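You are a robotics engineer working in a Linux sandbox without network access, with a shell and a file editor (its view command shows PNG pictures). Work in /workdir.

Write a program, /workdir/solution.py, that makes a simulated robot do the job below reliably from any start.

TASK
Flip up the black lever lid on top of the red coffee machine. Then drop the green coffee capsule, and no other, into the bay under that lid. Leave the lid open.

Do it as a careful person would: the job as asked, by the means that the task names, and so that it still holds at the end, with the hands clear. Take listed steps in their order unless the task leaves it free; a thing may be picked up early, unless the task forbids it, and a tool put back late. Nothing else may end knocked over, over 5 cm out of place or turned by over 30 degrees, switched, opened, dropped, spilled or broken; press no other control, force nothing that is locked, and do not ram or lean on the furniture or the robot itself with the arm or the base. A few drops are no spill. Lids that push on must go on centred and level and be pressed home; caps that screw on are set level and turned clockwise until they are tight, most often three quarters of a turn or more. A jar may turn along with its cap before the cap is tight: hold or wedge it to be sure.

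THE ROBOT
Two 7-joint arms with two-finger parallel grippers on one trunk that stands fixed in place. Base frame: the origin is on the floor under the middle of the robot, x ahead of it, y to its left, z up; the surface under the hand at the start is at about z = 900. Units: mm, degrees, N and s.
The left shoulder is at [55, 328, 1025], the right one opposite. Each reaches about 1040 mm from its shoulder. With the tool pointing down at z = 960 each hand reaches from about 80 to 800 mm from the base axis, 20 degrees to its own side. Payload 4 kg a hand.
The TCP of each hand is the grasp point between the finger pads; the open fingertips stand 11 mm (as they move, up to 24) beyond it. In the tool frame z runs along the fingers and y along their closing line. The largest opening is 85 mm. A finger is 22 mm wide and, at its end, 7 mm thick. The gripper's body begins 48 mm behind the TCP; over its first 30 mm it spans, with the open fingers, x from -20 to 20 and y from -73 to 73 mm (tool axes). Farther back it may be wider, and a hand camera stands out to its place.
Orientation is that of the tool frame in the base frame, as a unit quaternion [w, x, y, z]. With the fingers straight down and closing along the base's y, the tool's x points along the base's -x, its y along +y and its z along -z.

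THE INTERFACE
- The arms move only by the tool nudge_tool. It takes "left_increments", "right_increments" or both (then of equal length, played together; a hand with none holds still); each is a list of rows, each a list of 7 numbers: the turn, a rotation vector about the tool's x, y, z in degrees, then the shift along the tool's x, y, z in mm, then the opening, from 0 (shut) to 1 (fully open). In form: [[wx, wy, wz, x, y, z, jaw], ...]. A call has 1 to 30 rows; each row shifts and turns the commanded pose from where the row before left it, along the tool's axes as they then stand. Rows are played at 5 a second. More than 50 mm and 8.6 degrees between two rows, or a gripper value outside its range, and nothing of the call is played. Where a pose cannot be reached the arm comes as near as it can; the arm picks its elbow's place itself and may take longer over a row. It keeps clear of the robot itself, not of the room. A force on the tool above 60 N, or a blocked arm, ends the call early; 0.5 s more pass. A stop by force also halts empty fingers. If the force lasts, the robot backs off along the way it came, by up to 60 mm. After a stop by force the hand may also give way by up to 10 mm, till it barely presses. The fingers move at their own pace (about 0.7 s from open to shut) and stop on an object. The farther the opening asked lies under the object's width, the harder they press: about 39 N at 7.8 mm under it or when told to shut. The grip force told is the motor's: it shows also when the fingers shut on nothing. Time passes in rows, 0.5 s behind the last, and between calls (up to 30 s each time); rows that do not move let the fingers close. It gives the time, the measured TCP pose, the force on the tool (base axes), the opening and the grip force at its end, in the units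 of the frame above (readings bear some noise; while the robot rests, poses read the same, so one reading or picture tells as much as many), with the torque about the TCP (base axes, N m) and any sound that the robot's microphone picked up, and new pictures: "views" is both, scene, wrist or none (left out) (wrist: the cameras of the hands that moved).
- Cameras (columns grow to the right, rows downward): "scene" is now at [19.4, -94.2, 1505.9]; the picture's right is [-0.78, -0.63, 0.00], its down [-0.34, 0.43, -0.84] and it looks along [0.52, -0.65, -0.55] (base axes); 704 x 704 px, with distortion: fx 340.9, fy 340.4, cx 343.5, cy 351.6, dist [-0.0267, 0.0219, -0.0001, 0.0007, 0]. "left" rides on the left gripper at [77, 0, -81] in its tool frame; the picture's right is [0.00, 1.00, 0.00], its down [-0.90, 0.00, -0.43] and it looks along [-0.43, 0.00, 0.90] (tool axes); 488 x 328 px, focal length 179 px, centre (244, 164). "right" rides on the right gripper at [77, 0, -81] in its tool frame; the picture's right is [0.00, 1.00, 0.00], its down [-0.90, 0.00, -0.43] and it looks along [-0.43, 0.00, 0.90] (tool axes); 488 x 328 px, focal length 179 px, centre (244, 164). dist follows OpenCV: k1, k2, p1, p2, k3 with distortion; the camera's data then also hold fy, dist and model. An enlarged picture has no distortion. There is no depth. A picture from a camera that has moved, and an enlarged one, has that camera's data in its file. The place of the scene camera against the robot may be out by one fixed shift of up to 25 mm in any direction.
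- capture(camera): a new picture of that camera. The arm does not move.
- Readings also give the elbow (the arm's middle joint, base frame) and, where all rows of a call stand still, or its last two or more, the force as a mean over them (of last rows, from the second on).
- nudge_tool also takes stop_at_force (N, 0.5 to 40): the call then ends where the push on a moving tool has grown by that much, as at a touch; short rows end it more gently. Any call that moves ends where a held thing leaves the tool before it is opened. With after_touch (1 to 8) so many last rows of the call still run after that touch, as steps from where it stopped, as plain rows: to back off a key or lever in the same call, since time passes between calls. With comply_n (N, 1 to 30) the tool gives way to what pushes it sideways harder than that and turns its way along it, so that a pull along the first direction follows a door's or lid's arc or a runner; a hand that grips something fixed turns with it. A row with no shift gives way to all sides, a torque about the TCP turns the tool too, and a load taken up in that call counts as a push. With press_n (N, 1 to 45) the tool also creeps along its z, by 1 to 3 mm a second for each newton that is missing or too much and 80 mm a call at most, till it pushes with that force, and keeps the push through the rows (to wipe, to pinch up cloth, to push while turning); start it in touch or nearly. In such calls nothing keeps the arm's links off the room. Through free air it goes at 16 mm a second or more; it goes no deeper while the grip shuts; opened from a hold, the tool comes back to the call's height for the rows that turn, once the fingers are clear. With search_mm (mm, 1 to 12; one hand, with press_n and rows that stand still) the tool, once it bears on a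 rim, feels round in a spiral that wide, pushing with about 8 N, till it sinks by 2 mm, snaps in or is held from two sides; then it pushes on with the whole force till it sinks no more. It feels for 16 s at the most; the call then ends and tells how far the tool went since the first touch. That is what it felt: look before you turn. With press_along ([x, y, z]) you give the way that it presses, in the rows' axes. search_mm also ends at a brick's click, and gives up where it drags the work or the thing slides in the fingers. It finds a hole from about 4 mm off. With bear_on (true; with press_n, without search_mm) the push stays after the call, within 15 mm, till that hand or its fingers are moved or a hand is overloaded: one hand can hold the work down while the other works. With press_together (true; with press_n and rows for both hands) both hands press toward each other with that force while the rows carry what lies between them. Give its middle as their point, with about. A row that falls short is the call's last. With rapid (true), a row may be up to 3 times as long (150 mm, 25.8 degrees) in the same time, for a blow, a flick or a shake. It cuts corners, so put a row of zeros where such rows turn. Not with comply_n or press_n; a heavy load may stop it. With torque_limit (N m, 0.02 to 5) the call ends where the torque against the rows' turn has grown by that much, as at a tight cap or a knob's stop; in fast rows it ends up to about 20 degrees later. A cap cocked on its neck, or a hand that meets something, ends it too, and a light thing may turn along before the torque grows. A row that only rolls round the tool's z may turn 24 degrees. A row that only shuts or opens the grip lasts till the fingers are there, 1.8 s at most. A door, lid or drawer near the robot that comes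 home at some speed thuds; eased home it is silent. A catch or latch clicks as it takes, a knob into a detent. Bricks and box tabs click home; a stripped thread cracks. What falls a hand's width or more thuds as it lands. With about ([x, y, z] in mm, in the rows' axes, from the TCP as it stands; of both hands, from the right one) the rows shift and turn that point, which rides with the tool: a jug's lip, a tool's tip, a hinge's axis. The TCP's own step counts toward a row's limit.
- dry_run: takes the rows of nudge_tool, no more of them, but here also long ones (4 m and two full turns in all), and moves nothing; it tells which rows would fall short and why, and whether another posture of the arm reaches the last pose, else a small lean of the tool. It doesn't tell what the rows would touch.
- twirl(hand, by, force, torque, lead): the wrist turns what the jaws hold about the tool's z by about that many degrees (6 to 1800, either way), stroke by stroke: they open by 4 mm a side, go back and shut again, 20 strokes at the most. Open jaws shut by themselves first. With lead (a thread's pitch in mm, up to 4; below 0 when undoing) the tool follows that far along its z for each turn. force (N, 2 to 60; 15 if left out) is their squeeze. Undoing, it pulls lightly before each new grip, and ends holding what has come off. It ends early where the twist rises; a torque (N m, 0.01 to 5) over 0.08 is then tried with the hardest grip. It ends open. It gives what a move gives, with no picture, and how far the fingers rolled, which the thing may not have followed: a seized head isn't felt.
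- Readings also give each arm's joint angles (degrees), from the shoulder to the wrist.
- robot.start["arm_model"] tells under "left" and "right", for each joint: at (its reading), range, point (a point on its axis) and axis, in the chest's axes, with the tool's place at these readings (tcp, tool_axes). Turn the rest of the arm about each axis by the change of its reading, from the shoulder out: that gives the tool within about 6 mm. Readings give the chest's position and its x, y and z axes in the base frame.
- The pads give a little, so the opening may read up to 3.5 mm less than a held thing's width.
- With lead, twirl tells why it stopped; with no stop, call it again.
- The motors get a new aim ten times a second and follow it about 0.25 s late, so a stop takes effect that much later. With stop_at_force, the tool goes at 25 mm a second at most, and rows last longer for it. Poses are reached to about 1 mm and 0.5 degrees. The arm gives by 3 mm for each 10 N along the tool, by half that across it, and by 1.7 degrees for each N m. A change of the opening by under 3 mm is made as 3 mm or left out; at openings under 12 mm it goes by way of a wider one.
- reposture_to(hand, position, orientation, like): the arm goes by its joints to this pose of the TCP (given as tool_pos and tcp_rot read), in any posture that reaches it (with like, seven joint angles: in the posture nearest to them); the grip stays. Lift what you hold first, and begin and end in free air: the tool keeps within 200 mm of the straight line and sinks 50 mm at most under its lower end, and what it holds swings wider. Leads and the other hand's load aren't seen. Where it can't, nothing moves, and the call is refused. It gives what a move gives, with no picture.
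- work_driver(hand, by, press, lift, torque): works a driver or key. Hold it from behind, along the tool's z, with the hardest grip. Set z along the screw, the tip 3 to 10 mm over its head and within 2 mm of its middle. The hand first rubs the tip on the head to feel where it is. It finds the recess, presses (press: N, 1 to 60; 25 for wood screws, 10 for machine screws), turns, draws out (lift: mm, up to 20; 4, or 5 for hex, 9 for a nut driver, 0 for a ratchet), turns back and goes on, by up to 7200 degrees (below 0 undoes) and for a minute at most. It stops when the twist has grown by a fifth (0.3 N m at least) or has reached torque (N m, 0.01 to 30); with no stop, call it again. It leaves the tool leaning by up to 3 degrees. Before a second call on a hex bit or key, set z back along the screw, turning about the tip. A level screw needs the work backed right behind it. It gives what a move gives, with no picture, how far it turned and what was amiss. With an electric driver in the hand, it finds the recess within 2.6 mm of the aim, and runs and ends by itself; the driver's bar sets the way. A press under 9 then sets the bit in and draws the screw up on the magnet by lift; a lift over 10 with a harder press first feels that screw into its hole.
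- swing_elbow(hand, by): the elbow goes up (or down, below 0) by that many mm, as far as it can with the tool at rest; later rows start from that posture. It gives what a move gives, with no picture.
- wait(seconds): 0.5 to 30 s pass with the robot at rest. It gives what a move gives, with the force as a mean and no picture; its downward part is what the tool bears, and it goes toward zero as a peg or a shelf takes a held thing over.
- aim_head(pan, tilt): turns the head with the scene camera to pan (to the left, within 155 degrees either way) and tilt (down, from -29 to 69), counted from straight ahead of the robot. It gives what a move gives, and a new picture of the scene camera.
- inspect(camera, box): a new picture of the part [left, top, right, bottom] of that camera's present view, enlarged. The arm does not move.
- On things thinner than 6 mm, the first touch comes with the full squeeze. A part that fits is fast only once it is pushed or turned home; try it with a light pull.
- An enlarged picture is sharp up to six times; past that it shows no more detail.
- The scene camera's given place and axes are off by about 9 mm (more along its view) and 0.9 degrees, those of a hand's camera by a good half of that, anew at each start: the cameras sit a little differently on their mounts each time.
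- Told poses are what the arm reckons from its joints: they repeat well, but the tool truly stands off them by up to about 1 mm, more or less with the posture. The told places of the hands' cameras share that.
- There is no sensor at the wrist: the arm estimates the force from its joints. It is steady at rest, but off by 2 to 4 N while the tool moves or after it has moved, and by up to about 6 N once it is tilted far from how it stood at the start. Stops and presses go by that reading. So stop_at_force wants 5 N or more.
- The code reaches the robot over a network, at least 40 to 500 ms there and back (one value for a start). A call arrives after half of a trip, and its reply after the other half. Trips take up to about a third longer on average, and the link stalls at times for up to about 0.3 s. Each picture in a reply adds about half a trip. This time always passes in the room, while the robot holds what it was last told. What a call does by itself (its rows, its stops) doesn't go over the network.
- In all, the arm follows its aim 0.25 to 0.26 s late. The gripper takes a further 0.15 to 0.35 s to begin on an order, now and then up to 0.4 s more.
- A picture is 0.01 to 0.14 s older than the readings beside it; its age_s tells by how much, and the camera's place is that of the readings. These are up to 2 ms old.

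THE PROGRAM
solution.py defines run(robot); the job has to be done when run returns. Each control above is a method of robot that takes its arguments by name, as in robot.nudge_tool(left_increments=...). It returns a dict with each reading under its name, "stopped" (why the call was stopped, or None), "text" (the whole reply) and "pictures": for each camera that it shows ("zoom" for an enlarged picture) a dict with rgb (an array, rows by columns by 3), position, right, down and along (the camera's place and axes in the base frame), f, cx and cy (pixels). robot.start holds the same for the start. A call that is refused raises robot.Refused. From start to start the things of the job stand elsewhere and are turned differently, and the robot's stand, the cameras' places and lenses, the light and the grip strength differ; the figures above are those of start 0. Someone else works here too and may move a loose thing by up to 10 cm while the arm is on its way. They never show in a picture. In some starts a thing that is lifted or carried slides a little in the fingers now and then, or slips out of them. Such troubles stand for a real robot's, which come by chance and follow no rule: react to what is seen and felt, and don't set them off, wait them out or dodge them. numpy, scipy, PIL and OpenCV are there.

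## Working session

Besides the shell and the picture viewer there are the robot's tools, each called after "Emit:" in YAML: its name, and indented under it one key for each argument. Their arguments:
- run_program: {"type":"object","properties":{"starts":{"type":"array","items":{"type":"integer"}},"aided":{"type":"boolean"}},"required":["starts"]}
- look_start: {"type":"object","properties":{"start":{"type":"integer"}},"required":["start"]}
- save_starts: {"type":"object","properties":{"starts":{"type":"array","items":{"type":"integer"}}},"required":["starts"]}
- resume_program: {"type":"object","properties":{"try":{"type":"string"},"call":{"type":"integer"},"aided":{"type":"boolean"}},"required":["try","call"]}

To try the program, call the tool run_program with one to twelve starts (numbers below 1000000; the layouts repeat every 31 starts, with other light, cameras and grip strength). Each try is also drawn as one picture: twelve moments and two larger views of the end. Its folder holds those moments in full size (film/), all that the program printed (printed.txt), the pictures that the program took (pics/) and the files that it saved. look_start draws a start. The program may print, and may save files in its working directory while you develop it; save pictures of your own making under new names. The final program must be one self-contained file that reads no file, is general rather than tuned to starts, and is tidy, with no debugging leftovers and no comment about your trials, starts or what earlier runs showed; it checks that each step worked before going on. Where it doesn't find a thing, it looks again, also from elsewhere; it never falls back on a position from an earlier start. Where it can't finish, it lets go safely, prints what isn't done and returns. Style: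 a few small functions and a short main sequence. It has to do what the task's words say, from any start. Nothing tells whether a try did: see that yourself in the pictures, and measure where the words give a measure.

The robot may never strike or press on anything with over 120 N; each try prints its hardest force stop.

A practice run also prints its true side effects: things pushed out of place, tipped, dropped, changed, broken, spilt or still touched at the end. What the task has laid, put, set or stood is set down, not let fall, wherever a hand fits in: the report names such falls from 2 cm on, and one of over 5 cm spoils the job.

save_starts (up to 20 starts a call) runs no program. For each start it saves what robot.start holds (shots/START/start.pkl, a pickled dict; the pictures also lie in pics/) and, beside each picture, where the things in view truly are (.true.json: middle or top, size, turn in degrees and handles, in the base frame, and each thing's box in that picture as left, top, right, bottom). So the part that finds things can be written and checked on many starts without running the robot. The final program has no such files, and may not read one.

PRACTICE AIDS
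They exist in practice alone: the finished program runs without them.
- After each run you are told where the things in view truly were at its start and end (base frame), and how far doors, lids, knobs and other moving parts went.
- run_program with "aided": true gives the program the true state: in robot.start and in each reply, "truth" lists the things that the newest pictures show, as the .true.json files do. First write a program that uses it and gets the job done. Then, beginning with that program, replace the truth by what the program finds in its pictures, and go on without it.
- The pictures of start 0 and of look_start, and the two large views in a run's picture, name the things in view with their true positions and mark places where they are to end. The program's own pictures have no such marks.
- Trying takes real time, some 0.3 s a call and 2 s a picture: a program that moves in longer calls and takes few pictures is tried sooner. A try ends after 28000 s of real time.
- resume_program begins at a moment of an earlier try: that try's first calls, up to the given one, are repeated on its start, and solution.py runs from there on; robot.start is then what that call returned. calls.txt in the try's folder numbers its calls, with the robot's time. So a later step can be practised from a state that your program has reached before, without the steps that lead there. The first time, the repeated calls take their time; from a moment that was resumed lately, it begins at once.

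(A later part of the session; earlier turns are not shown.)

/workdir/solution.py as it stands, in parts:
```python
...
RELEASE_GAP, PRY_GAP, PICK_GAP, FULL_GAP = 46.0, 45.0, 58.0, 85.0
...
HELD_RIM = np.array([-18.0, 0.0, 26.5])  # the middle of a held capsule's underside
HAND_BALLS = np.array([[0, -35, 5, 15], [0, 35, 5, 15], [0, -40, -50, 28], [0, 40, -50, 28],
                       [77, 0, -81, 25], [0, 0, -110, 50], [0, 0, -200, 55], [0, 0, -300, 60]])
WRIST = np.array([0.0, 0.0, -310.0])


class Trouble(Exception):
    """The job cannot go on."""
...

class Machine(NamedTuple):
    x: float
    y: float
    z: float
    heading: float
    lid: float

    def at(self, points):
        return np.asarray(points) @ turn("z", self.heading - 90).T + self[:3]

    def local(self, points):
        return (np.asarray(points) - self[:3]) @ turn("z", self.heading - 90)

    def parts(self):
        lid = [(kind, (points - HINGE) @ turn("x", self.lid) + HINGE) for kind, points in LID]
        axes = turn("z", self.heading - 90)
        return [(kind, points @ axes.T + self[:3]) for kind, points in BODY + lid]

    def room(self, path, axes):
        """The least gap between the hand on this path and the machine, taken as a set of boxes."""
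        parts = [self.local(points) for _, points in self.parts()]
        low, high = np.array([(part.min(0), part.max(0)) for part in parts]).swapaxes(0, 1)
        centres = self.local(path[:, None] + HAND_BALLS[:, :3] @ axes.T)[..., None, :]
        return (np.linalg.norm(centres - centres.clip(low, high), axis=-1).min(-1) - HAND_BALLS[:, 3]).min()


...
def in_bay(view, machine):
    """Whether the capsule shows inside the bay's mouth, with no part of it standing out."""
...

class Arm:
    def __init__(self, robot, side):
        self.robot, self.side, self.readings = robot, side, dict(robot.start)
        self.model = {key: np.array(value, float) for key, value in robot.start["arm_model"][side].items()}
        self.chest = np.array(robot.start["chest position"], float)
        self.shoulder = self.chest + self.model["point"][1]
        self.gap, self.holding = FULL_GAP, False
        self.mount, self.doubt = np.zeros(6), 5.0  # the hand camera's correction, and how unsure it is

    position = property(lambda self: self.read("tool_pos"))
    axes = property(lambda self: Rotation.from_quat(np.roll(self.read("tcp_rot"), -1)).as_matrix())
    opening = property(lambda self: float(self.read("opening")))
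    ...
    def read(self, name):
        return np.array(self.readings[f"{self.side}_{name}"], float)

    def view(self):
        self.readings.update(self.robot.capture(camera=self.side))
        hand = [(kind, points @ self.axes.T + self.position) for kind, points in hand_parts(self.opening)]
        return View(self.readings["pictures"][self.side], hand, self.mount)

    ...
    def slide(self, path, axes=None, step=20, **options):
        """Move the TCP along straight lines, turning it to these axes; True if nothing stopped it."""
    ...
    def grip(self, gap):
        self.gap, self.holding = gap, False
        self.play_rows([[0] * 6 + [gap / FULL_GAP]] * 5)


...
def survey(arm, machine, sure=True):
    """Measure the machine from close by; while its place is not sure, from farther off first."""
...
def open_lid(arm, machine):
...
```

```bash
cd /workdir && grep -v '"DBG' main.py > final.py && python -c "import final" && awk 'length>118{print FILENAME": "FNR": "length}' final.py; sed -n '/^# -* the arm/,/^# -* looking/p' final.py | sed -n 45,110p; sed -n '/^def lever_lid/,/^def approach/p' final.py
```

```text
                joints[[2, 4]] / 70])

        seeds = [now] + [[base, 10, 0, 90, 0, wrist, 0] for base in range(-120, 121, 60) for wrist in (-40, 40)]
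        fits = [least_squares(faults, np.clip(seed, low + 2, high - 2), bounds=(low + 1, high - 1), max_nfev=80)
                for seed in seeds]
        return min(fits, key=lambda fit: fit.cost).x

    def note(self, reply):
        """Take in a move's reply; True if the move ran to its end."""
        self.readings.update(reply)
        if self.holding and (not self.squeezing or "left the tool" in (reply["stopped"] or "")):
            self.holding = False
            raise Missed("the capsule slipped out of the fingers")
        return not reply["stopped"]

    def go(self, position, axes):
        """Go through free air in hops, each in a chosen posture; short and gentle ones with a load."""
        start, first, last = self.position, self.read("joint angles"), self.posture(position, axes)
        swing, way = abs(last - first).max(), np.linalg.norm(position - start)
        hops = int(max(swing / 30, way / 100) if self.holding else swing / 45) + 1
        for share in np.arange(1, hops + 1) / hops:
            joints, place = first + share * (last - first), start + share * (position - start)
            tool = axes if share == 1 else self.forward(joints)[1]
            try:
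                reply = self.robot.reposture_to(hand=self.side, position=place.tolist(), like=joints.tolist(),
                                                orientation=np.roll(Rotation.from_matrix(tool).as_quat(), 1).tolist())
            except self.robot.Refused:
                continue
            if not self.note(reply):
                raise Trouble(f"the arm was stopped ({reply['stopped']})")
        if np.linalg.norm(self.position - position) > 5 or np.trace(self.axes.T @ axes) < 2.99:
            self.slide([position], axes)
        if np.linalg.norm(self.position - position) > 10:
            raise Trouble("the hand does not get to its place")

    def slide(self, path, axes=None, step=20, **options):
        """Move the TCP along straight lines, turning it to these axes; True if nothing stopped it."""
        position, tool, rows = self.position, self.axes, []
        for target in path:
            spin = Rotation.from_matrix(np.eye(3) if axes is None else tool.T @ axes).as_rotvec(degrees=True)
            count = int(max(np.linalg.norm(target - position) / step, np.linalg.norm(spin) / 3)) + 1
            for _ in range(count):
                rows.append([*spin / count, *(target - position) @ tool / count, self.gap / FULL_GAP])
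                tool = tool @ Rotation.from_rotvec(spin / count, degrees=True).as_matrix()
            position = target
        return all(self.play_rows(rows[i:i + 30], **options) for i in range(0, len(rows), 30))

    def play_rows(self, rows, **options):
        return self.note(self.robot.nudge_tool(**{f"{self.side}_increments": np.array(rows).tolist()}, **options))

    def rise(self, height):
        if self.position[2] < height - 5:
            self.slide([np.array([*self.position[:2], height])], step=15 if self.holding else 25)

    def grip(self, gap):
        self.gap, self.holding = gap, False
        self.play_rows([[0] * 6 + [gap / FULL_GAP]] * 5)


# ---------------------------------------------------------------- looking for things
def lever_lid(arm, machine, twist):
    """Put one finger under the handle bar and the other over the head, twist the hand to
    break the catch without tipping the light machine, and lead the lid up along its arc."""
    entry, twisted = (tool_axes(machine.heading + 35, 80, roll) for roll in (-39, twist - 39))
    corner = np.array([11, -PRY_GAP / 2, fingertip(PRY_GAP)])

    def under_bar(angle, axes):
        radius = np.interp(angle, (10, 30, 95), (111.5, 106, 100))
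        return machine.at(HINGE + np.array([-1, -radius, 0]) @ turn("x", angle)) - axes @ corner

    start, ahead = under_bar(machine.lid - 4.5, entry), level(entry)
    arm.grip(PRY_GAP)
    arm.go(start - 100 * ahead + 50 * UP, entry)
    arm.go(start - 45 * ahead, entry)
    if stands_there(arm.view(), machine):
        arm.slide([start], entry, step=10, stop_at_force=8)
        if np.linalg.norm(arm.position - start) < 6:
            start = arm.position
            arm.slide([start], twisted)
            arc = [under_bar(angle, twisted) for angle in np.linspace(min(machine.lid + 10, 93), 93, 8)]
            if not arm.slide(arc, twisted, step=12, stop_at_force=9) and arm.position[2] < start[2] + 20:
                arm.slide([start], entry)
    arm.slide([arm.position - 110 * ahead])
    arm.grip(FULL_GAP)


def open_lid(arm, machine):
    for attempt in range(TRIES):
        if machine.lid >= LID_OPEN:
            break
        lever_lid(arm, machine, twist=27 + 4 * attempt)
        machine = survey(arm, machine)
    if machine.lid < LID_OPEN:
        raise Trouble("the lid does not come up")
    return machine


def approach(foot, axes, back):
```

```bash
cd /workdir && python - <<'E'
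import re
s=open('final.py').read()
def rep(a,b):
    global s
    assert s.count(a)==1,(a,s.count(a))
    s=s.replace(a,b)
rep('break the catch without','release the catch without')
rep('''    arm.slide([arm.position - 110 * ahead])
    arm.grip(FULL_GAP)
''','''    away = arm.position - 110 * ahead
    if not any(arm.slide([away]) for _ in range(2)):
        raise Trouble("the hand is caught at the lid")
    arm.grip(FULL_GAP)
''')
rep('''def open_lid(arm, machine):
''','''def open_lid(arm, machine):
    """Work the lid until it is seen to stand open; gives the machine as last seen."""
''')
rep('''            machine = survey(arm, machine)
            if in_bay(arm.view(), machine):
                return machine
''','''            machine = survey(arm, machine)
        if in_bay(arm.view(), machine):
            return machine
''')
rep('''HAND_BALLS = np.array([[0, -35, 5, 15], [0, 35, 5, 15], [0, -40, -50, 28], [0, 40, -50, 28],
                       [77, 0, -81, 25], [0, 0, -110, 50], [0, 0, -200, 55], [0, 0, -300, 60]])
WRIST = np.array([0.0, 0.0, -310.0])
''','''WRIST = np.array([0.0, 0.0, -310.0])
HAND_BALLS = np.array([[0, -35, 5, 15], [0, 35, 5, 15], [0, -40, -50, 28], [0, 40, -50, 28],  # centre, radius
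                       [77, 0, -81, 25], [0, 0, -110, 50], [0, 0, -200, 55], [0, 0, -300, 60]])
''')
rep('''class Arm:
''','''class Arm:
    """One arm with its gripper and camera, and its newest readings."""

''')
rep('''class Machine(NamedTuple):
''','''class Machine(NamedTuple):
    """Where the machine stands, the way its y axis points, and the lid's angle."""

''')
open('final.py','w').write(s)
names=set(re.findall(r'^(?:def|class) (\w+)',s,re.M))|set(re.findall(r'^    def (\w+)',s,re.M))|set(re.findall(r'\b[A-Z][A-Z_]{2,}\b',s))
print([n for n in names if len(re.findall(r'\b'+n+r'\b',s))<2])
E
cp final.py solution.py; python -c "import solution"; grep -n "print(" solution.py; wc -l solution.py
```

```text
['CHAIN_APPROX_SIMPLE', 'ZYZ', 'RETR_EXTERNAL', 'MORPH_CLOSE']
733:            print(f"Looking again: {why}.")
763:        print("Done: the lid is open and the green capsule lies in the bay.")
765:        print(f"Not done: {left_to_do}, because {why}.")
767 solution.py
```

Emit:
run_program:
  starts: [1025,1028,1030,1031,1032,1033]

```text
start 1025: the program ran to its end; ended at 103 s after 54 calls; force stops 0; side effects: none; picture: runs/029_start1025/film.png
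truly, at the start (base frame, mm): capsule lid middle [887.0, -282.0, 1142.0], turned to -0.0 degrees (shut 0.0, open 95.0); coffee capsule middle [566.0, -324.0, 913.0], turned 6.0 degrees; front left hob knob middle [348.0, 317.0, 783.0], turned to 0.0 degrees (shut 0.0, open 270.0); back left hob knob middle [391.0, 269.0, 783.0], turned to 0.0 degrees (shut 0.0, open 270.0); oven function dial middle [294.0, 377.0, 785.0], turned to 0.0 degrees (shut 0.0, open 180.0); coffee capsule middle [631.0, -596.0, 917.0], turned -48.0 degrees; coffee capsule middle [661.0, -569.0, 917.0], turned -48.0 degrees; capsule box middle [659.0, -597.0, 942.0], turned 42.0 degrees; back right hob knob middle [531.0, 112.0, 783.0], turned to 0.0 degrees (shut 0.0, open 270.0)
truly, at the end (base frame, mm): capsule lid middle [952.0, -320.0, 1209.0], turned to 95.0 degrees (shut 0.0, open 95.0); coffee capsule middle [906.0, -289.0, 1121.0], turned 29.0 degrees; capsule bay top [906.0, -294.0, 1108.0], turned -120.0 degrees; front left hob knob middle [348.0, 317.0, 783.0], turned to 0.0 degrees (shut 0.0, open 270.0); back left hob knob middle [391.0, 269.0, 783.0], turned to 0.0 degrees (shut 0.0, open 270.0); oven function dial middle [294.0, 377.0, 785.0], turned to 0.0 degrees (shut 0.0, open 180.0); capsule coffee machine middle [978.0, -336.0, 1019.0], turned -120.0 degrees; coffee machine power key middle [995.0, -392.0, 1110.0], slid to -0.0 (shut 0.0, open 3.0); back right hob knob middle [531.0, 112.0, 783.0], turned to 0.0 degrees (shut 0.0, open 270.0)
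truly, parts that move: capsule lid turns from 0 (shut) to 95 (open) degrees: -0 at the start, -0 to 95 on the way, 95 at the end; front left hob knob turns from 0 (shut) to 270 (open) degrees: 0 at the start, 0 to 0 on the way, 0 at the end; back left hob knob turns from 0 (shut) to 270 (open) degrees: 0 at the start, 0 to 0 on the way, 0 at the end; oven function dial turns from 0 (shut) to 180 (open) degrees: 0 at the start, 0 to 0 on the way, 0 at the end; back right hob knob turns from 0 (shut) to 270 (open) degrees: 0 at the start, 0 to 0 on the way, 0 at the end; coffee machine power key slides from 0 (shut) to 3 (open) mm: -0 at the start, -0 to -0 on the way, -0 at the end; coffee machine lungo key slides from 0 (shut) to 3 (open) mm: -0 at the start, -0 to -0 on the way, -0 at the end; coffee machine espresso key slides from 0 (shut) to 3 (open) mm: -0 at the start, -0 to -0 on the way, -0 at the end
Done: the lid is open and the green capsule lies in the bay.

start 1028: the program ran to its end; ended at 127 s after 66 calls; force stops 0; side effects: none; picture: runs/029_start1028/film.png
truly, at the start (base frame, mm): capsule lid middle [848.0, -312.0, 1142.0], turned to -0.0 degrees (shut 0.0, open 95.0); coffee capsule middle [492.0, -361.0, 913.0], turned -48.0 degrees; front left hob knob middle [339.0, 315.0, 783.0], turned to 0.0 degrees (shut 0.0, open 270.0); back left hob knob middle [380.0, 264.0, 783.0], turned to 0.0 degrees (shut 0.0, open 270.0); oven function dial middle [289.0, 377.0, 785.0], turned to 0.0 degrees (shut 0.0, open 180.0); coffee capsule middle [576.0, -612.0, 917.0], turned -51.0 degrees; coffee capsule middle [607.0, -587.0, 917.0], turned -51.0 degrees; capsule box middle [604.0, -615.0, 942.0], turned 39.0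 degrees; coffee capsule middle [601.0, -643.0, 917.0], turned -51.0 degrees; back right hob knob middle [512.0, 100.0, 783.0], turned to 0.0 degrees (shut 0.0, open 270.0)
truly, at the end (base frame, mm): capsule lid middle [910.0, -353.0, 1209.0], turned to 95.0 degrees (shut 0.0, open 95.0); coffee capsule middle [864.0, -322.0, 1121.0], turned -21.0 degrees; capsule bay top [866.0, -324.0, 1108.0], turned -123.0 degrees; front left hob knob middle [339.0, 315.0, 783.0], turned to 0.0 degrees (shut 0.0, open 270.0); back left hob knob middle [380.0, 264.0, 783.0], turned to 0.0 degrees (shut 0.0, open 270.0); oven function dial middle [289.0, 377.0, 785.0], turned to 0.0 degrees (shut 0.0, open 180.0); capsule coffee machine middle [936.0, -370.0, 1019.0], turned -123.0 degrees; coffee machine power key middle [950.0, -426.0, 1110.0], slid to -0.0 (shut 0.0, open 3.0); back right hob knob middle [512.0, 100.0, 783.0], turned to 0.0 degrees (shut 0.0, open 270.0)
truly, parts that move: capsule lid turns from 0 (shut) to 95 (open) degrees: -0 at the start, -0 to 95 on the way, 95 at the end; front left hob knob turns from 0 (shut) to 270 (open) degrees: 0 at the start, 0 to 0 on the way, 0 at the end; back left hob knob turns from 0 (shut) to 270 (open) degrees: 0 at the start, 0 to 0 on the way, 0 at the end; oven function dial turns from 0 (shut) to 180 (open) degrees: 0 at the start, 0 to 0 on the way, 0 at the end; back right hob knob turns from 0 (shut) to 270 (open) degrees: 0 at the start, 0 to 0 on the way, 0 at the end; coffee machine power key slides from 0 (shut) to 3 (open) mm: -0 at the start, -0 to -0 on the way, -0 at the end; coffee machine lungo key slides from 0 (shut) to 3 (open) mm: -0 at the start, -0 to -0 on the way, -0 at the end; coffee machine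 espresso key slides from 0 (shut) to 3 (open) mm: -0 at the start, -0 to -0 on the way, -0 at the end
Looking again: the capsule is not where it was seen.
Done: the lid is open and the green capsule lies in the bay.

start 1030: the program ran to its end; ended at 113 s after 57 calls; force stops 0; side effects: none; picture: runs/029_start1030/film.png
truly, at the start (base frame, mm): capsule lid middle [925.0, -101.0, 1142.0], turned to -0.0 degrees (shut 0.0, open 95.0); coffee capsule middle [524.0, -567.0, 913.0], turned -66.0 degrees; back left hob knob middle [342.0, 357.0, 783.0], turned to 0.0 degrees (shut 0.0, open 270.0); front left hob knob middle [291.0, 398.0, 783.0], turned to 0.0 degrees (shut 0.0, open 270.0); back right hob knob middle [507.0, 227.0, 783.0], turned to 0.0 degrees (shut 0.0, open 270.0); oven function dial middle [229.0, 448.0, 785.0], turned to 0.0 degrees (shut 0.0, open 180.0); front right hob knob middle [558.0, 186.0, 783.0], turned to 0.0 degrees (shut 0.0, open 270.0); coffee capsule middle [726.0, -454.0, 917.0], turned -38.0 degrees; coffee capsule middle [751.0, -422.0, 917.0], turned -38.0 degrees; capsule box middle [754.0, -451.0, 942.0], turned 52.0 degrees
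truly, at the end (base frame, mm): capsule lid middle [995.0, -128.0, 1209.0], turned to 95.0 degrees (shut 0.0, open 95.0); coffee capsule middle [947.0, -105.0, 1121.0], turned -57.0 degrees; capsule bay top [946.0, -109.0, 1108.0], turned -110.0 degrees; back left hob knob middle [342.0, 357.0, 783.0], turned to 0.0 degrees (shut 0.0, open 270.0); front left hob knob middle [291.0, 398.0, 783.0], turned to 0.0 degrees (shut 0.0, open 270.0); capsule coffee machine middle [1024.0, -138.0, 1019.0], turned -110.0 degrees; coffee machine power key middle [1050.0, -191.0, 1110.0], slid to -0.0 (shut 0.0, open 3.0); back right hob knob middle [507.0, 227.0, 783.0], turned to 0.0 degrees (shut 0.0, open 270.0); oven function dial middle [229.0, 448.0, 785.0], turned to 0.0 degrees (shut 0.0, open 180.0); front right hob knob middle [558.0, 186.0, 783.0], turned to 0.0 degrees (shut 0.0, open 270.0)
truly, parts that move: capsule lid turns from 0 (shut) to 95 (open) degrees: -0 at the start, -0 to 95 on the way, 95 at the end; back left hob knob turns from 0 (shut) to 270 (open) degrees: 0 at the start, 0 to 0 on the way, 0 at the end; front left hob knob turns from 0 (shut) to 270 (open) degrees: 0 at the start, 0 to 0 on the way, 0 at the end; back right hob knob turns from 0 (shut) to 270 (open) degrees: 0 at the start, 0 to 0 on the way, 0 at the end; oven function dial turns from 0 (shut) to 180 (open) degrees: 0 at the start, 0 to 0 on the way, 0 at the end; front right hob knob turns from 0 (shut) to 270 (open) degrees: 0 at the start, 0 to 0 on the way, 0 at the end; coffee machine power key slides from 0 (shut) to 3 (open) mm: -0 at the start, -0 to -0 on the way, -0 at the end; coffee machine lungo key slides from 0 (shut) to 3 (open) mm: -0 at the start, -0 to -0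 on the way, -0 at the end
Done: the lid is open and the green capsule lies in the bay.

start 1031: the program ran to its end; ended at 129 s after 67 calls; force stops 0; side effects: none; picture: runs/029_start1031/film.png
truly, at the start (base frame, mm): capsule lid middle [920.0, -271.0, 1142.0], turned to -0.0 degrees (shut 0.0, open 95.0); coffee capsule middle [533.0, -333.0, 913.0], turned 59.0 degrees; front left hob knob middle [368.0, 317.0, 783.0], turned to 0.0 degrees (shut 0.0, open 270.0); oven function dial middle [313.0, 375.0, 785.0], turned to 0.0 degrees (shut 0.0, open 180.0); back left hob knob middle [412.0, 269.0, 783.0], turned to 0.0 degrees (shut 0.0, open 270.0); back right hob knob middle [555.0, 116.0, 783.0], turned to 0.0 degrees (shut 0.0, open 270.0)
truly, at the end (base frame, mm): capsule lid middle [986.0, -307.0, 1209.0], turned to 95.0 degrees (shut 0.0, open 95.0); coffee capsule middle [940.0, -283.0, 1121.0], turned 141.0 degrees; capsule bay top [940.0, -281.0, 1108.0], turned -119.0 degrees; front left hob knob middle [368.0, 317.0, 783.0], turned to 0.0 degrees (shut 0.0, open 270.0); oven function dial middle [313.0, 375.0, 785.0], turned to 0.0 degrees (shut 0.0, open 180.0); back left hob knob middle [412.0, 269.0, 783.0], turned to 0.0 degrees (shut 0.0, open 270.0); capsule coffee machine middle [1013.0, -322.0, 1019.0], turned -119.0 degrees; coffee machine power key middle [1030.0, -377.0, 1110.0], slid to -0.0 (shut 0.0, open 3.0); back right hob knob middle [555.0, 116.0, 783.0], turned to 0.0 degrees (shut 0.0, open 270.0)
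truly, parts that move: capsule lid turns from 0 (shut) to 95 (open) degrees: -0 at the start, -0 to 95 on the way, 95 at the end; front left hob knob turns from 0 (shut) to 270 (open) degrees: 0 at the start, 0 to 0 on the way, 0 at the end; oven function dial turns from 0 (shut) to 180 (open) degrees: 0 at the start, 0 to 0 on the way, 0 at the end; back left hob knob turns from 0 (shut) to 270 (open) degrees: 0 at the start, 0 to 0 on the way, 0 at the end; back right hob knob turns from 0 (shut) to 270 (open) degrees: 0 at the start, 0 to 0 on the way, 0 at the end; coffee machine power key slides from 0 (shut) to 3 (open) mm: -0 at the start, -0 to -0 on the way, -0 at the end; coffee machine lungo key slides from 0 (shut) to 3 (open) mm: -0 at the start, -0 to -0 on the way, -0 at the end; coffee machine espresso key slides from 0 (shut) to 3 (open) mm: -0 at the start, -0 to -0 on the way, -0 at the end
Looking again: the capsule is not where it was seen.
Done: the lid is open and the green capsule lies in the bay.

start 1032: the program ran to its end; ended at 102 s after 55 calls; force stops 0; side effects: none; picture: runs/029_start1032/film.png
truly, at the start (base frame, mm): capsule lid middle [922.0, -292.0, 1142.0], turned to -0.0 degrees (shut 0.0, open 95.0); coffee capsule middle [504.0, -364.0, 913.0], turned -57.0 degrees; front left hob knob middle [405.0, 327.0, 783.0], turned to 0.0 degrees (shut 0.0, open 270.0); oven function dial middle [354.0, 389.0, 785.0], turned to 0.0 degrees (shut 0.0, open 180.0); back left hob knob middle [446.0, 277.0, 783.0], turned to 0.0 degrees (shut 0.0, open 270.0); coffee capsule middle [686.0, -570.0, 917.0], turned -50.0 degrees; coffee capsule middle [655.0, -596.0, 917.0], turned -50.0 degrees; capsule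 box middle [683.0, -599.0, 942.0], turned 40.0 degrees; coffee capsule middle [711.0, -601.0, 917.0], turned -50.0 degrees; coffee capsule middle [680.0, -627.0, 917.0], turned -50.0 degrees
truly, at the end (base frame, mm): capsule lid middle [986.0, -332.0, 1209.0], turned to 95.0 degrees (shut 0.0, open 95.0); coffee capsule middle [943.0, -303.0, 1121.0], turned -23.0 degrees; capsule bay top [941.0, -304.0, 1108.0], turned -122.0 degrees; front left hob knob middle [405.0, 327.0, 783.0], turned to 0.0 degrees (shut 0.0, open 270.0); oven function dial middle [354.0, 389.0, 785.0], turned to 0.0 degrees (shut 0.0, open 180.0); back left hob knob middle [446.0, 277.0, 783.0], turned to 0.0 degrees (shut 0.0, open 270.0); capsule coffee machine middle [1011.0, -349.0, 1019.0], turned -122.0 degrees; coffee machine power key middle [1026.0, -405.0, 1110.0], slid to -0.0 (shut 0.0, open 3.0)
truly, parts that move: capsule lid turns from 0 (shut) to 95 (open) degrees: -0 at the start, -0 to 95 on the way, 95 at the end; front left hob knob turns from 0 (shut) to 270 (open) degrees: 0 at the start, 0 to 0 on the way, 0 at the end; oven function dial turns from 0 (shut) to 180 (open) degrees: 0 at the start, 0 to 0 on the way, 0 at the end; back left hob knob turns from 0 (shut) to 270 (open) degrees: 0 at the start, 0 to 0 on the way, 0 at the end; coffee machine power key slides from 0 (shut) to 3 (open) mm: -0 at the start, -0 to -0 on the way, -0 at the end; coffee machine lungo key slides from 0 (shut) to 3 (open) mm: -0 at the start, -0 to -0 on the way, -0 at the end; coffee machine espresso key slides from 0 (shut) to 3 (open) mm: -0 at the start, -0 to -0 on the way, -0 at the end; oven temperature dial turns from 0 (shut) to 300 (open) degrees: 0 at the start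, 0 to 0 on the way, 0 at the end
Done: the lid is open and the green capsule lies in the bay.

start 1033: the program ran to its end; ended at 100 s after 54 calls; force stops 0; side effects: none; picture: runs/029_start1033/film.png
truly, at the start (base frame, mm): capsule lid middle [930.0, -198.0, 1142.0], turned to -0.0 degrees (shut 0.0, open 95.0); coffee capsule middle [621.0, -261.0, 913.0], turned -175.0 degrees; back left hob knob middle [387.0, 307.0, 783.0], turned to 0.0 degrees (shut 0.0, open 270.0); front left hob knob middle [340.0, 351.0, 783.0], turned to 0.0 degrees (shut 0.0, open 270.0); coffee capsule middle [703.0, -533.0, 917.0], turned -43.0 degrees; coffee capsule middle [730.0, -504.0, 917.0], turned -43.0 degrees; oven function dial middle [281.0, 406.0, 785.0], turned to 0.0 degrees (shut 0.0, open 180.0); capsule box middle [731.0, -532.0, 942.0], turned 47.0 degrees; coffee capsule middle [759.0, -531.0, 917.0], turned -43.0 degrees; back right hob knob middle [540.0, 163.0, 783.0], turned to 0.0 degrees (shut 0.0, open 270.0)
truly, at the end (base frame, mm): capsule lid middle [998.0, -230.0, 1209.0], turned to 95.0 degrees (shut 0.0, open 95.0); coffee capsule middle [954.0, -209.0, 1121.0], turned -124.0 degrees; capsule bay top [950.0, -208.0, 1108.0], turned -115.0 degrees; back left hob knob middle [387.0, 307.0, 783.0], turned to 0.0 degrees (shut 0.0, open 270.0); front left hob knob middle [340.0, 351.0, 783.0], turned to 0.0 degrees (shut 0.0, open 270.0); oven function dial middle [281.0, 406.0, 785.0], turned to 0.0 degrees (shut 0.0, open 180.0); capsule coffee machine middle [1026.0, -243.0, 1019.0], turned -115.0 degrees; coffee machine power key middle [1047.0, -298.0, 1110.0], slid to -0.0 (shut 0.0, open 3.0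); back right hob knob middle [540.0, 163.0, 783.0], turned to 0.0 degrees (shut 0.0, open 270.0)
truly, parts that move: capsule lid turns from 0 (shut) to 95 (open) degrees: -0 at the start, -0 to 95 on the way, 95 at the end; back left hob knob turns from 0 (shut) to 270 (open) degrees: 0 at the start, 0 to 0 on the way, 0 at the end; front left hob knob turns from 0 (shut) to 270 (open) degrees: 0 at the start, 0 to 0 on the way, 0 at the end; oven function dial turns from 0 (shut) to 180 (open) degrees: 0 at the start, 0 to 0 on the way, 0 at the end; back right hob knob turns from 0 (shut) to 270 (open) degrees: 0 at the start, 0 to 0 on the way, 0 at the end; coffee machine power key slides from 0 (shut) to 3 (open) mm: -0 at the start, -0 to -0 on the way, -0 at the end; coffee machine lungo key slides from 0 (shut) to 3 (open) mm: -0 at the start, -0 to -0 on the way, -0 at the end; coffee machine espresso key slides from 0 (shut) to 3 (open) mm: -0 at the start, -0 to -0 on the way, -0 at the end
Done: the lid is open and the green capsule lies in the bay.
```

Emit:
run_program:
  starts: [1034,1036,1037,1038,1039,1041,1044,1045]

```text
start 1034: the program ran to its end; ended at 127 s after 66 calls; force stops 0; side effects: none; picture: runs/030_start1034/film.png
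truly, at the start (base frame, mm): capsule lid middle [885.0, -231.0, 1142.0], turned to -0.0 degrees (shut 0.0, open 95.0); coffee capsule middle [586.0, -390.0, 913.0], turned 73.0 degrees; back left hob knob middle [398.0, 328.0, 783.0], turned to 0.0 degrees (shut 0.0, open 270.0); front left hob knob middle [356.0, 378.0, 783.0], turned to 0.0 degrees (shut 0.0, open 270.0); oven function dial middle [303.0, 438.0, 785.0], turned to 0.0 degrees (shut 0.0, open 180.0); coffee capsule middle [623.0, -540.0, 917.0], turned -49.0 degrees; coffee capsule middle [654.0, -514.0, 917.0], turned -49.0 degrees; capsule box middle [651.0, -542.0, 942.0], turned 41.0 degrees; back right hob knob middle [535.0, 169.0, 783.0], turned to 0.0 degrees (shut 0.0, open 270.0)
truly, at the end (base frame, mm): capsule lid middle [949.0, -270.0, 1209.0], turned to 95.0 degrees (shut 0.0, open 95.0); coffee capsule middle [904.0, -246.0, 1121.0], turned 126.0 degrees; capsule bay top [904.0, -243.0, 1108.0], turned -121.0 degrees; back left hob knob middle [398.0, 328.0, 783.0], turned to 0.0 degrees (shut 0.0, open 270.0); front left hob knob middle [356.0, 378.0, 783.0], turned to 0.0 degrees (shut 0.0, open 270.0); oven function dial middle [303.0, 438.0, 785.0], turned to 0.0 degrees (shut 0.0, open 180.0); coffee machine power key middle [991.0, -342.0, 1110.0], slid to -0.0 (shut 0.0, open 3.0); capsule coffee machine middle [975.0, -286.0, 1019.0], turned -121.0 degrees; back right hob knob middle [535.0, 169.0, 783.0], turned to 0.0 degrees (shut 0.0, open 270.0)
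truly, parts that move: capsule lid turns from 0 (shut) to 95 (open) degrees: -0 at the start, -0 to 95 on the way, 95 at the end; back left hob knob turns from 0 (shut) to 270 (open) degrees: 0 at the start, 0 to 0 on the way, 0 at the end; front left hob knob turns from 0 (shut) to 270 (open) degrees: 0 at the start, 0 to 0 on the way, 0 at the end; oven function dial turns from 0 (shut) to 180 (open) degrees: 0 at the start, 0 to 0 on the way, 0 at the end; back right hob knob turns from 0 (shut) to 270 (open) degrees: 0 at the start, 0 to 0 on the way, 0 at the end; coffee machine power key slides from 0 (shut) to 3 (open) mm: -0 at the start, -0 to -0 on the way, -0 at the end; coffee machine lungo key slides from 0 (shut) to 3 (open) mm: -0 at the start, -0 to -0 on the way, -0 at the end; coffee machine espresso key slides from 0 (shut) to 3 (open) mm: -0 at the start, -0 to -0 on the way, -0 at the end
Looking again: the capsule is not where it was seen.
Done: the lid is open and the green capsule lies in the bay.

start 1036: the program ran to its end; ended at 118 s after 56 calls; force stops 0; side effects: none; picture: runs/030_start1036/film.png
truly, at the start (base frame, mm): capsule lid middle [911.0, -191.0, 1142.0], turned to -0.0 degrees (shut 0.0, open 95.0); coffee capsule middle [518.0, -475.0, 913.0], turned 17.0 degrees; back left hob knob middle [407.0, 353.0, 783.0], turned to 0.0 degrees (shut 0.0, open 270.0); front left hob knob middle [363.0, 401.0, 783.0], turned to 0.0 degrees (shut 0.0, open 270.0); oven function dial middle [309.0, 460.0, 785.0], turned to 0.0 degrees (shut 0.0, open 180.0); coffee capsule middle [660.0, -508.0, 917.0], turned -47.0 degrees; coffee capsule middle [689.0, -481.0, 917.0], turned -47.0 degrees; capsule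 box middle [688.0, -509.0, 942.0], turned 43.0 degrees; back right hob knob middle [549.0, 198.0, 783.0], turned to 0.0 degrees (shut 0.0, open 270.0); coffee capsule middle [687.0, -538.0, 917.0], turned -47.0 degrees; coffee capsule middle [716.0, -511.0, 917.0], turned -47.0 degrees; front right hob knob middle [593.0, 150.0, 783.0], turned to 0.0 degrees (shut 0.0, open 270.0)
truly, at the end (base frame, mm): capsule lid middle [977.0, -228.0, 1209.0], turned to 95.0 degrees (shut 0.0, open 95.0); coffee capsule middle [930.0, -198.0, 1121.0], turned 81.0 degrees; capsule bay top [931.0, -202.0, 1108.0], turned -119.0 degrees; back left hob knob middle [407.0, 353.0, 783.0], turned to 0.0 degrees (shut 0.0, open 270.0); front left hob knob middle [363.0, 401.0, 783.0], turned to 0.0 degrees (shut 0.0, open 270.0); oven function dial middle [309.0, 460.0, 785.0], turned to 0.0 degrees (shut 0.0, open 180.0); capsule coffee machine middle [1003.0, -243.0, 1019.0], turned -119.0 degrees; coffee machine power key middle [1021.0, -299.0, 1110.0], slid to -0.0 (shut 0.0, open 3.0); back right hob knob middle [549.0, 198.0, 783.0], turned to 0.0 degrees (shut 0.0, open 270.0); front right hob knob middle [593.0, 150.0, 783.0], turned to 0.0 degrees (shut 0.0, open 270.0)
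truly, parts that move: capsule lid turns from 0 (shut) to 95 (open) degrees: -0 at the start, -0 to 95 on the way, 95 at the end; back left hob knob turns from 0 (shut) to 270 (open) degrees: 0 at the start, 0 to 0 on the way, 0 at the end; front left hob knob turns from 0 (shut) to 270 (open) degrees: 0 at the start, 0 to 0 on the way, 0 at the end; oven function dial turns from 0 (shut) to 180 (open) degrees: 0 at the start, 0 to 0 on the way, 0 at the end; back right hob knob turns from 0 (shut) to 270 (open) degrees: 0 at the start, 0 to 0 on the way, 0 at the end; front right hob knob turns from 0 (shut) to 270 (open) degrees: 0 at the start, 0 to 0 on the way, 0 at the end; coffee machine power key slides from 0 (shut) to 3 (open) mm: -0 at the start, -0 to -0 on the way, -0 at the end; coffee machine lungo key slides from 0 (shut) to 3 (open) mm: -0 at the start, -0 to -0 on the way, -0 at the end
Done: the lid is open and the green capsule lies in the bay.

start 1037: the program ran to its end; ended at 159 s after 78 calls; force stops 0; side effects: coffee capsule on the floor; picture: runs/030_start1037/film.png
truly, at the start (base frame, mm): capsule lid middle [900.0, -122.0, 1142.0], turned to -0.0 degrees (shut 0.0, open 95.0); coffee capsule middle [502.0, -194.0, 913.0], turned -126.0 degrees; coffee capsule middle [693.0, -470.0, 917.0], turned -40.0 degrees; coffee capsule middle [718.0, -439.0, 917.0], turned -40.0 degrees; capsule box middle [721.0, -467.0, 942.0], turned 50.0 degrees; coffee capsule middle [723.0, -495.0, 917.0], turned -40.0 degrees; back left hob knob middle [329.0, 350.0, 783.0], turned to 0.0 degrees (shut 0.0, open 270.0); coffee capsule middle [749.0, -465.0, 917.0], turned -40.0 degrees; front left hob knob middle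 [279.0, 392.0, 783.0], turned to 0.0 degrees (shut 0.0, open 270.0); back right hob knob middle [490.0, 216.0, 783.0], turned to 0.0 degrees (shut 0.0, open 270.0); oven function dial middle [217.0, 443.0, 785.0], turned to 0.0 degrees (shut 0.0, open 180.0); kitchen roll middle [768.0, -637.0, 1045.0], turned -40.0 degrees; front right hob knob middle [540.0, 174.0, 783.0], turned to 0.0 degrees (shut 0.0, open 270.0)
truly, at the end (base frame, mm): back left hob knob middle [329.0, 350.0, 783.0], turned to 0.0 degrees (shut 0.0, open 270.0); front left hob knob middle [279.0, 392.0, 783.0], turned to 0.0 degrees (shut 0.0, open 270.0); back right hob knob middle [490.0, 216.0, 783.0], turned to 0.0 degrees (shut 0.0, open 270.0); oven function dial middle [217.0, 443.0, 785.0], turned to 0.0 degrees (shut 0.0, open 180.0); front right hob knob middle [540.0, 174.0, 783.0], turned to 0.0 degrees (shut 0.0, open 270.0)
truly, parts that move: capsule lid turns from 0 (shut) to 95 (open) degrees: -0 at the start, -0 to 95 on the way, 95 at the end; back left hob knob turns from 0 (shut) to 270 (open) degrees: 0 at the start, 0 to 0 on the way, 0 at the end; front left hob knob turns from 0 (shut) to 270 (open) degrees: 0 at the start, 0 to 0 on the way, 0 at the end; back right hob knob turns from 0 (shut) to 270 (open) degrees: 0 at the start, 0 to 0 on the way, 0 at the end; oven function dial turns from 0 (shut) to 180 (open) degrees: 0 at the start, 0 to 0 on the way, 0 at the end; front right hob knob turns from 0 (shut) to 270 (open) degrees: 0 at the start, 0 to 0 on the way, 0 at the end; coffee machine power key slides from 0 (shut) to 3 (open) mm: -0 at the start, -0 to -0 on the way, -0 at the end; coffee machine lungo key slides from 0 (shut) to 3 (open)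 mm: -0 at the start, -0 to -0 on the way, -0 at the end
Looking again: the capsule is not where it was seen.
Looking again: the capsule slipped out of the fingers.
Not done: the capsule is not in the bay, because the green capsule is nowhere within reach.

start 1038: the program ran to its end; ended at 110 s after 55 calls; force stops 0; side effects: none; picture: runs/030_start1038/film.png
truly, at the start (base frame, mm): capsule lid middle [903.0, -215.0, 1142.0], turned to -0.0 degrees (shut 0.0, open 95.0); coffee capsule middle [520.0, -485.0, 913.0], turned -84.0 degrees; back left hob knob middle [368.0, 299.0, 783.0], turned to 0.0 degrees (shut 0.0, open 270.0); front left hob knob middle [321.0, 345.0, 783.0], turned to 0.0 degrees (shut 0.0, open 270.0); oven function dial middle [264.0, 400.0, 785.0], turned to 0.0 degrees (shut 0.0, open 180.0); back right hob knob middle [519.0, 153.0, 783.0], turned to 0.0 degrees (shut 0.0, open 270.0); coffee capsule middle [698.0, -517.0, 917.0], turned -44.0 degrees; capsule box middle [698.0, -545.0, 942.0], turned 46.0 degrees
truly, at the end (base frame, mm): capsule lid middle [970.0, -247.0, 1209.0], turned to 95.0 degrees (shut 0.0, open 95.0); coffee capsule middle [922.0, -221.0, 1121.0], turned -26.0 degrees; capsule bay top [923.0, -224.0, 1108.0], turned -116.0 degrees; back left hob knob middle [368.0, 299.0, 783.0], turned to 0.0 degrees (shut 0.0, open 270.0); front left hob knob middle [321.0, 345.0, 783.0], turned to 0.0 degrees (shut 0.0, open 270.0); oven function dial middle [264.0, 400.0, 785.0], turned to 0.0 degrees (shut 0.0, open 180.0); capsule coffee machine middle [998.0, -261.0, 1019.0], turned -116.0 degrees; coffee machine power key middle [1018.0, -316.0, 1110.0], slid to -0.0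 (shut 0.0, open 3.0); back right hob knob middle [519.0, 153.0, 783.0], turned to 0.0 degrees (shut 0.0, open 270.0)
truly, parts that move: capsule lid turns from 0 (shut) to 95 (open) degrees: -0 at the start, -0 to 95 on the way, 95 at the end; back left hob knob turns from 0 (shut) to 270 (open) degrees: 0 at the start, 0 to 0 on the way, 0 at the end; front left hob knob turns from 0 (shut) to 270 (open) degrees: 0 at the start, 0 to 0 on the way, 0 at the end; oven function dial turns from 0 (shut) to 180 (open) degrees: 0 at the start, 0 to 0 on the way, 0 at the end; back right hob knob turns from 0 (shut) to 270 (open) degrees: 0 at the start, 0 to 0 on the way, 0 at the end; coffee machine power key slides from 0 (shut) to 3 (open) mm: -0 at the start, -0 to -0 on the way, -0 at the end; coffee machine lungo key slides from 0 (shut) to 3 (open) mm: -0 at the start, -0 to -0 on the way, -0 at the end; coffee machine espresso key slides from 0 (shut) to 3 (open) mm: -0 at the start, -0 to -0 on the way, -0 at the end
Done: the lid is open and the green capsule lies in the bay.

start 1039: the program ran to its end; ended at 148 s after 65 calls; force stops 0; side effects: none; picture: runs/030_start1039/film.png
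truly, at the start (base frame, mm): capsule lid middle [884.0, -186.0, 1142.0], turned to -0.0 degrees (shut 0.0, open 95.0); coffee capsule middle [526.0, -373.0, 913.0], turned 133.0 degrees; coffee capsule middle [641.0, -510.0, 917.0], turned -46.0 degrees; coffee capsule middle [670.0, -482.0, 917.0], turned -46.0 degrees; capsule box middle [670.0, -510.0, 942.0], turned 44.0 degrees; coffee capsule middle [669.0, -539.0, 917.0], turned -46.0 degrees; coffee capsule middle [698.0, -511.0, 917.0], turned -46.0 degrees; back left hob knob middle [364.0, 343.0, 783.0], turned to 0.0 degrees (shut 0.0, open 270.0); front left hob knob middle [319.0, 390.0, 783.0], turned to 0.0 degrees (shut 0.0, open 270.0); oven function dial middle [263.0, 447.0, 785.0], turned to 0.0 degrees (shut 0.0, open 180.0); back right hob knob middle [511.0, 193.0, 783.0], turned to 0.0 degrees (shut 0.0, open 270.0); kitchen roll middle [699.0, -684.0, 1045.0], turned -46.0 degrees; front right hob knob middle [556.0, 146.0, 783.0], turned to 0.0 degrees (shut 0.0, open 270.0); beige pot middle [842.0, -573.0, 1003.0], turned -46.0 degrees
truly, at the end (base frame, mm): capsule lid middle [950.0, -221.0, 1209.0], turned to 95.0 degrees (shut 0.0, open 95.0); coffee capsule middle [907.0, -199.0, 1121.0], turned 171.0 degrees; capsule bay top [903.0, -196.0, 1108.0], turned -118.0 degrees; back left hob knob middle [364.0, 343.0, 783.0], turned to 0.0 degrees (shut 0.0, open 270.0); front left hob knob middle [319.0, 390.0, 783.0], turned to 0.0 degrees (shut 0.0, open 270.0); coffee machine power key middle [996.0, -290.0, 1110.0], slid to -0.0 (shut 0.0, open 3.0); capsule coffee machine middle [977.0, -235.0, 1019.0], turned -118.0 degrees; oven function dial middle [263.0, 447.0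, 785.0], turned to 0.0 degrees (shut 0.0, open 180.0); back right hob knob middle [511.0, 193.0, 783.0], turned to 0.0 degrees (shut 0.0, open 270.0); front right hob knob middle [556.0, 146.0, 783.0], turned to 0.0 degrees (shut 0.0, open 270.0)
truly, parts that move: capsule lid turns from 0 (shut) to 95 (open) degrees: -0 at the start, -0 to 95 on the way, 95 at the end; back left hob knob turns from 0 (shut) to 270 (open) degrees: 0 at the start, 0 to 0 on the way, 0 at the end; front left hob knob turns from 0 (shut) to 270 (open) degrees: 0 at the start, 0 to 0 on the way, 0 at the end; oven function dial turns from 0 (shut) to 180 (open) degrees: 0 at the start, 0 to 0 on the way, 0 at the end; back right hob knob turns from 0 (shut) to 270 (open) degrees: 0 at the start, 0 to 0 on the way, 0 at the end; front right hob knob turns from 0 (shut) to 270 (open) degrees: 0 at the start, 0 to 0 on the way, 0 at the end; coffee machine power key slides from 0 (shut) to 3 (open) mm: -0 at the start, -0 to -0 on the way, -0 at the end; coffee machine lungo key slides from 0 (shut) to 3 (open) mm: -0 at the start, -0 to -0 on the way, -0 at the end
Looking again: the capsule is not where it was seen.
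Done: the lid is open and the green capsule lies in the bay.

start 1041: the program ran to its end; ended at 155 s after 90 calls; force stops 0; side effects: none; picture: runs/030_start1041/film.png
truly, at the start (base frame, mm): capsule lid middle [917.0, -163.0, 1142.0], turned to -0.0 degrees (shut 0.0, open 95.0); coffee capsule middle [593.0, -209.0, 913.0], turned -66.0 degrees; back left hob knob middle [359.0, 325.0, 783.0], turned to 0.0 degrees (shut 0.0, open 270.0); front left hob knob middle [310.0, 368.0, 783.0], turned to 0.0 degrees (shut 0.0, open 270.0); oven function dial middle [250.0, 421.0, 785.0], turned to 0.0 degrees (shut 0.0, open 180.0); back right hob knob middle [517.0, 186.0, 783.0], turned to 0.0 degrees (shut 0.0, open 270.0); coffee capsule middle [701.0, -504.0, 917.0], turned -41.0 degrees; coffee capsule middle [727.0, -474.0, 917.0], turned -41.0 degrees; front right hob knob middle [565.0, 143.0, 783.0], turned to 0.0 degrees (shut 0.0, open 270.0); capsule box middle [729.0, -503.0, 942.0], turned 49.0 degrees
truly, at the end (base frame, mm): capsule lid middle [986.0, -193.0, 1209.0], turned to 95.0 degrees (shut 0.0, open 95.0); coffee capsule middle [933.0, -176.0, 1124.0], turned -22.0 degrees; capsule bay top [938.0, -172.0, 1108.0], turned -113.0 degrees; back left hob knob middle [359.0, 325.0, 783.0], turned to 0.0 degrees (shut 0.0, open 270.0); front left hob knob middle [310.0, 368.0, 783.0], turned to 0.0 degrees (shut 0.0, open 270.0); capsule coffee machine middle [1014.0, -205.0, 1019.0], turned -113.0 degrees; coffee machine power key middle [1038.0, -258.0, 1110.0], slid to -0.0 (shut 0.0, open 3.0); oven function dial middle [250.0, 421.0, 785.0], turned to 0.0 degrees (shut 0.0, open 180.0); back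 right hob knob middle [517.0, 186.0, 783.0], turned to 0.0 degrees (shut 0.0, open 270.0); front right hob knob middle [565.0, 143.0, 783.0], turned to 0.0 degrees (shut 0.0, open 270.0)
truly, parts that move: capsule lid turns from 0 (shut) to 95 (open) degrees: -0 at the start, -0 to 95 on the way, 95 at the end; back left hob knob turns from 0 (shut) to 270 (open) degrees: 0 at the start, 0 to 0 on the way, 0 at the end; front left hob knob turns from 0 (shut) to 270 (open) degrees: 0 at the start, 0 to 0 on the way, 0 at the end; oven function dial turns from 0 (shut) to 180 (open) degrees: 0 at the start, 0 to 0 on the way, 0 at the end; back right hob knob turns from 0 (shut) to 270 (open) degrees: 0 at the start, 0 to 0 on the way, 0 at the end; front right hob knob turns from 0 (shut) to 270 (open) degrees: 0 at the start, 0 to 0 on the way, 0 at the end; hood speed dial turns from 0 (shut) to 120 (open) degrees: 0 at the start, 0 to 0 on the way, 0 at the end; coffee machine power key slides from 0 (shut) to 3 (open) mm: -0 at the start, -0 to -0 on the way, -0 at the end
Looking again: the capsule slipped out of the fingers.
Looking again: the fingers did not close squarely on the capsule.
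Done: the lid is open and the green capsule lies in the bay.

start 1044: the program ran to its end; ended at 125 s after 54 calls; force stops 0; side effects: none; picture: runs/030_start1044/film.png
truly, at the start (base frame, mm): capsule lid middle [872.0, -256.0, 1142.0], turned to -0.0 degrees (shut 0.0, open 95.0); coffee capsule middle [634.0, -336.0, 913.0], turned -137.0 degrees; back left hob knob middle [398.0, 314.0, 783.0], turned to 0.0 degrees (shut 0.0, open 270.0); front left hob knob middle [356.0, 364.0, 783.0], turned to 0.0 degrees (shut 0.0, open 270.0); oven function dial middle [305.0, 426.0, 785.0], turned to 0.0 degrees (shut 0.0, open 180.0); coffee capsule middle [604.0, -559.0, 917.0], turned -50.0 degrees; coffee capsule middle [635.0, -534.0, 917.0], turned -50.0 degrees; capsule box middle [632.0, -562.0, 942.0], turned 40.0 degrees; coffee capsule middle [629.0, -590.0, 917.0], turned -50.0 degrees; back right hob knob middle [531.0, 152.0, 783.0], turned to 0.0 degrees (shut 0.0, open 270.0); coffee capsule middle [660.0, -565.0, 917.0], turned -50.0 degrees
truly, at the end (base frame, mm): capsule lid middle [935.0, -296.0, 1209.0], turned to 95.0 degrees (shut 0.0, open 95.0); coffee capsule middle [896.0, -266.0, 1121.0], turned -104.0 degrees; capsule bay top [891.0, -268.0, 1108.0], turned -122.0 degrees; back left hob knob middle [398.0, 314.0, 783.0], turned to 0.0 degrees (shut 0.0, open 270.0); front left hob knob middle [356.0, 364.0, 783.0], turned to 0.0 degrees (shut 0.0, open 270.0); oven function dial middle [305.0, 426.0, 785.0], turned to 0.0 degrees (shut 0.0, open 180.0); capsule coffee machine middle [961.0, -313.0, 1019.0], turned -122.0 degrees; coffee machine power key middle [975.0, -369.0, 1110.0], slid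 to -0.0 (shut 0.0, open 3.0); back right hob knob middle [531.0, 152.0, 783.0], turned to 0.0 degrees (shut 0.0, open 270.0)
truly, parts that move: capsule lid turns from 0 (shut) to 95 (open) degrees: -0 at the start, -0 to 95 on the way, 95 at the end; back left hob knob turns from 0 (shut) to 270 (open) degrees: 0 at the start, 0 to 0 on the way, 0 at the end; front left hob knob turns from 0 (shut) to 270 (open) degrees: 0 at the start, 0 to 0 on the way, 0 at the end; oven function dial turns from 0 (shut) to 180 (open) degrees: 0 at the start, 0 to 0 on the way, 0 at the end; back right hob knob turns from 0 (shut) to 270 (open) degrees: 0 at the start, 0 to 0 on the way, 0 at the end; coffee machine lungo key slides from 0 (shut) to 3 (open) mm: -0 at the start, -0 to -0 on the way, -0 at the end; coffee machine power key slides from 0 (shut) to 3 (open) mm: -0 at the start, -0 to -0 on the way, -0 at the end; coffee machine espresso key slides from 0 (shut) to 3 (open) mm: -0 at the start, -0 to -0 on the way, -0 at the end
Done: the lid is open and the green capsule lies in the bay.

start 1045: the program ran to its end; ended at 125 s after 59 calls; force stops 0; side effects: none; picture: runs/030_start1045/film.png
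truly, at the start (base frame, mm): capsule lid middle [918.0, -60.0, 1142.0], turned to -0.0 degrees (shut 0.0, open 95.0); coffee capsule middle [442.0, -387.0, 913.0], turned 114.0 degrees; coffee capsule middle [718.0, -412.0, 917.0], turned -39.0 degrees; coffee capsule middle [743.0, -381.0, 917.0], turned -39.0 degrees; capsule box middle [746.0, -409.0, 942.0], turned 51.0 degrees; coffee capsule middle [749.0, -437.0, 917.0], turned -39.0 degrees; coffee capsule middle [774.0, -406.0, 917.0], turned -39.0 degrees; back left hob knob middle [336.0, 400.0, 783.0], turned to 0.0 degrees (shut 0.0, open 270.0); front left hob knob middle [285.0, 441.0, 783.0], turned to 0.0 degrees (shut 0.0, open 270.0); back right hob knob middle [500.0, 269.0, 783.0], turned to 0.0 degrees (shut 0.0, open 270.0); kitchen roll middle [797.0, -577.0, 1045.0], turned -39.0 degrees; front right hob knob middle [551.0, 229.0, 783.0], turned to 0.0 degrees (shut 0.0, open 270.0); oven function dial middle [223.0, 491.0, 785.0], turned to 0.0 degrees (shut 0.0, open 180.0); oven temperature dial middle [610.0, 182.0, 785.0], turned to 0.0 degrees (shut 0.0, open 300.0)
truly, at the end (base frame, mm): capsule lid middle [988.0, -87.0, 1209.0], turned to 95.0 degrees (shut 0.0, open 95.0); coffee capsule middle [942.0, -67.0, 1121.0], turned -157.0 degrees; capsule bay top [938.0, -68.0, 1108.0], turned -111.0 degrees; back left hob knob middle [336.0, 400.0, 783.0], turned to 0.0 degrees (shut 0.0, open 270.0); front left hob knob middle [285.0, 441.0, 783.0], turned to 0.0 degrees (shut 0.0, open 270.0); capsule coffee machine middle [1017.0, -97.0, 1019.0], turned -111.0 degrees; coffee machine power key middle [1042.0, -150.0, 1110.0], slid to -0.0 (shut 0.0, open 3.0); back right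 hob knob middle [500.0, 269.0, 783.0], turned to 0.0 degrees (shut 0.0, open 270.0); front right hob knob middle [551.0, 229.0, 783.0], turned to 0.0 degrees (shut 0.0, open 270.0); oven function dial middle [223.0, 491.0, 785.0], turned to 0.0 degrees (shut 0.0, open 180.0); oven temperature dial middle [610.0, 182.0, 785.0], turned to 0.0 degrees (shut 0.0, open 300.0)
truly, parts that move: capsule lid turns from 0 (shut) to 95 (open) degrees: -0 at the start, -0 to 95 on the way, 95 at the end; back left hob knob turns from 0 (shut) to 270 (open) degrees: 0 at the start, 0 to 0 on the way, 0 at the end; front left hob knob turns from 0 (shut) to 270 (open) degrees: 0 at the start, 0 to 0 on the way, 0 at the end; back right hob knob turns from 0 (shut) to 270 (open) degrees: 0 at the start, 0 to 0 on the way, 0 at the end; front right hob knob turns from 0 (shut) to 270 (open) degrees: 0 at the start, 0 to 0 on the way, 0 at the end; oven function dial turns from 0 (shut) to 180 (open) degrees: 0 at the start, 0 to 0 on the way, 0 at the end; oven temperature dial turns from 0 (shut) to 300 (open) degrees: 0 at the start, 0 to 0 on the way, 0 at the end; coffee machine power key slides from 0 (shut) to 3 (open) mm: -0 at the start, -0 to -0 on the way, -0 at the end
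Done: the lid is open and the green capsule lies in the bay.
```

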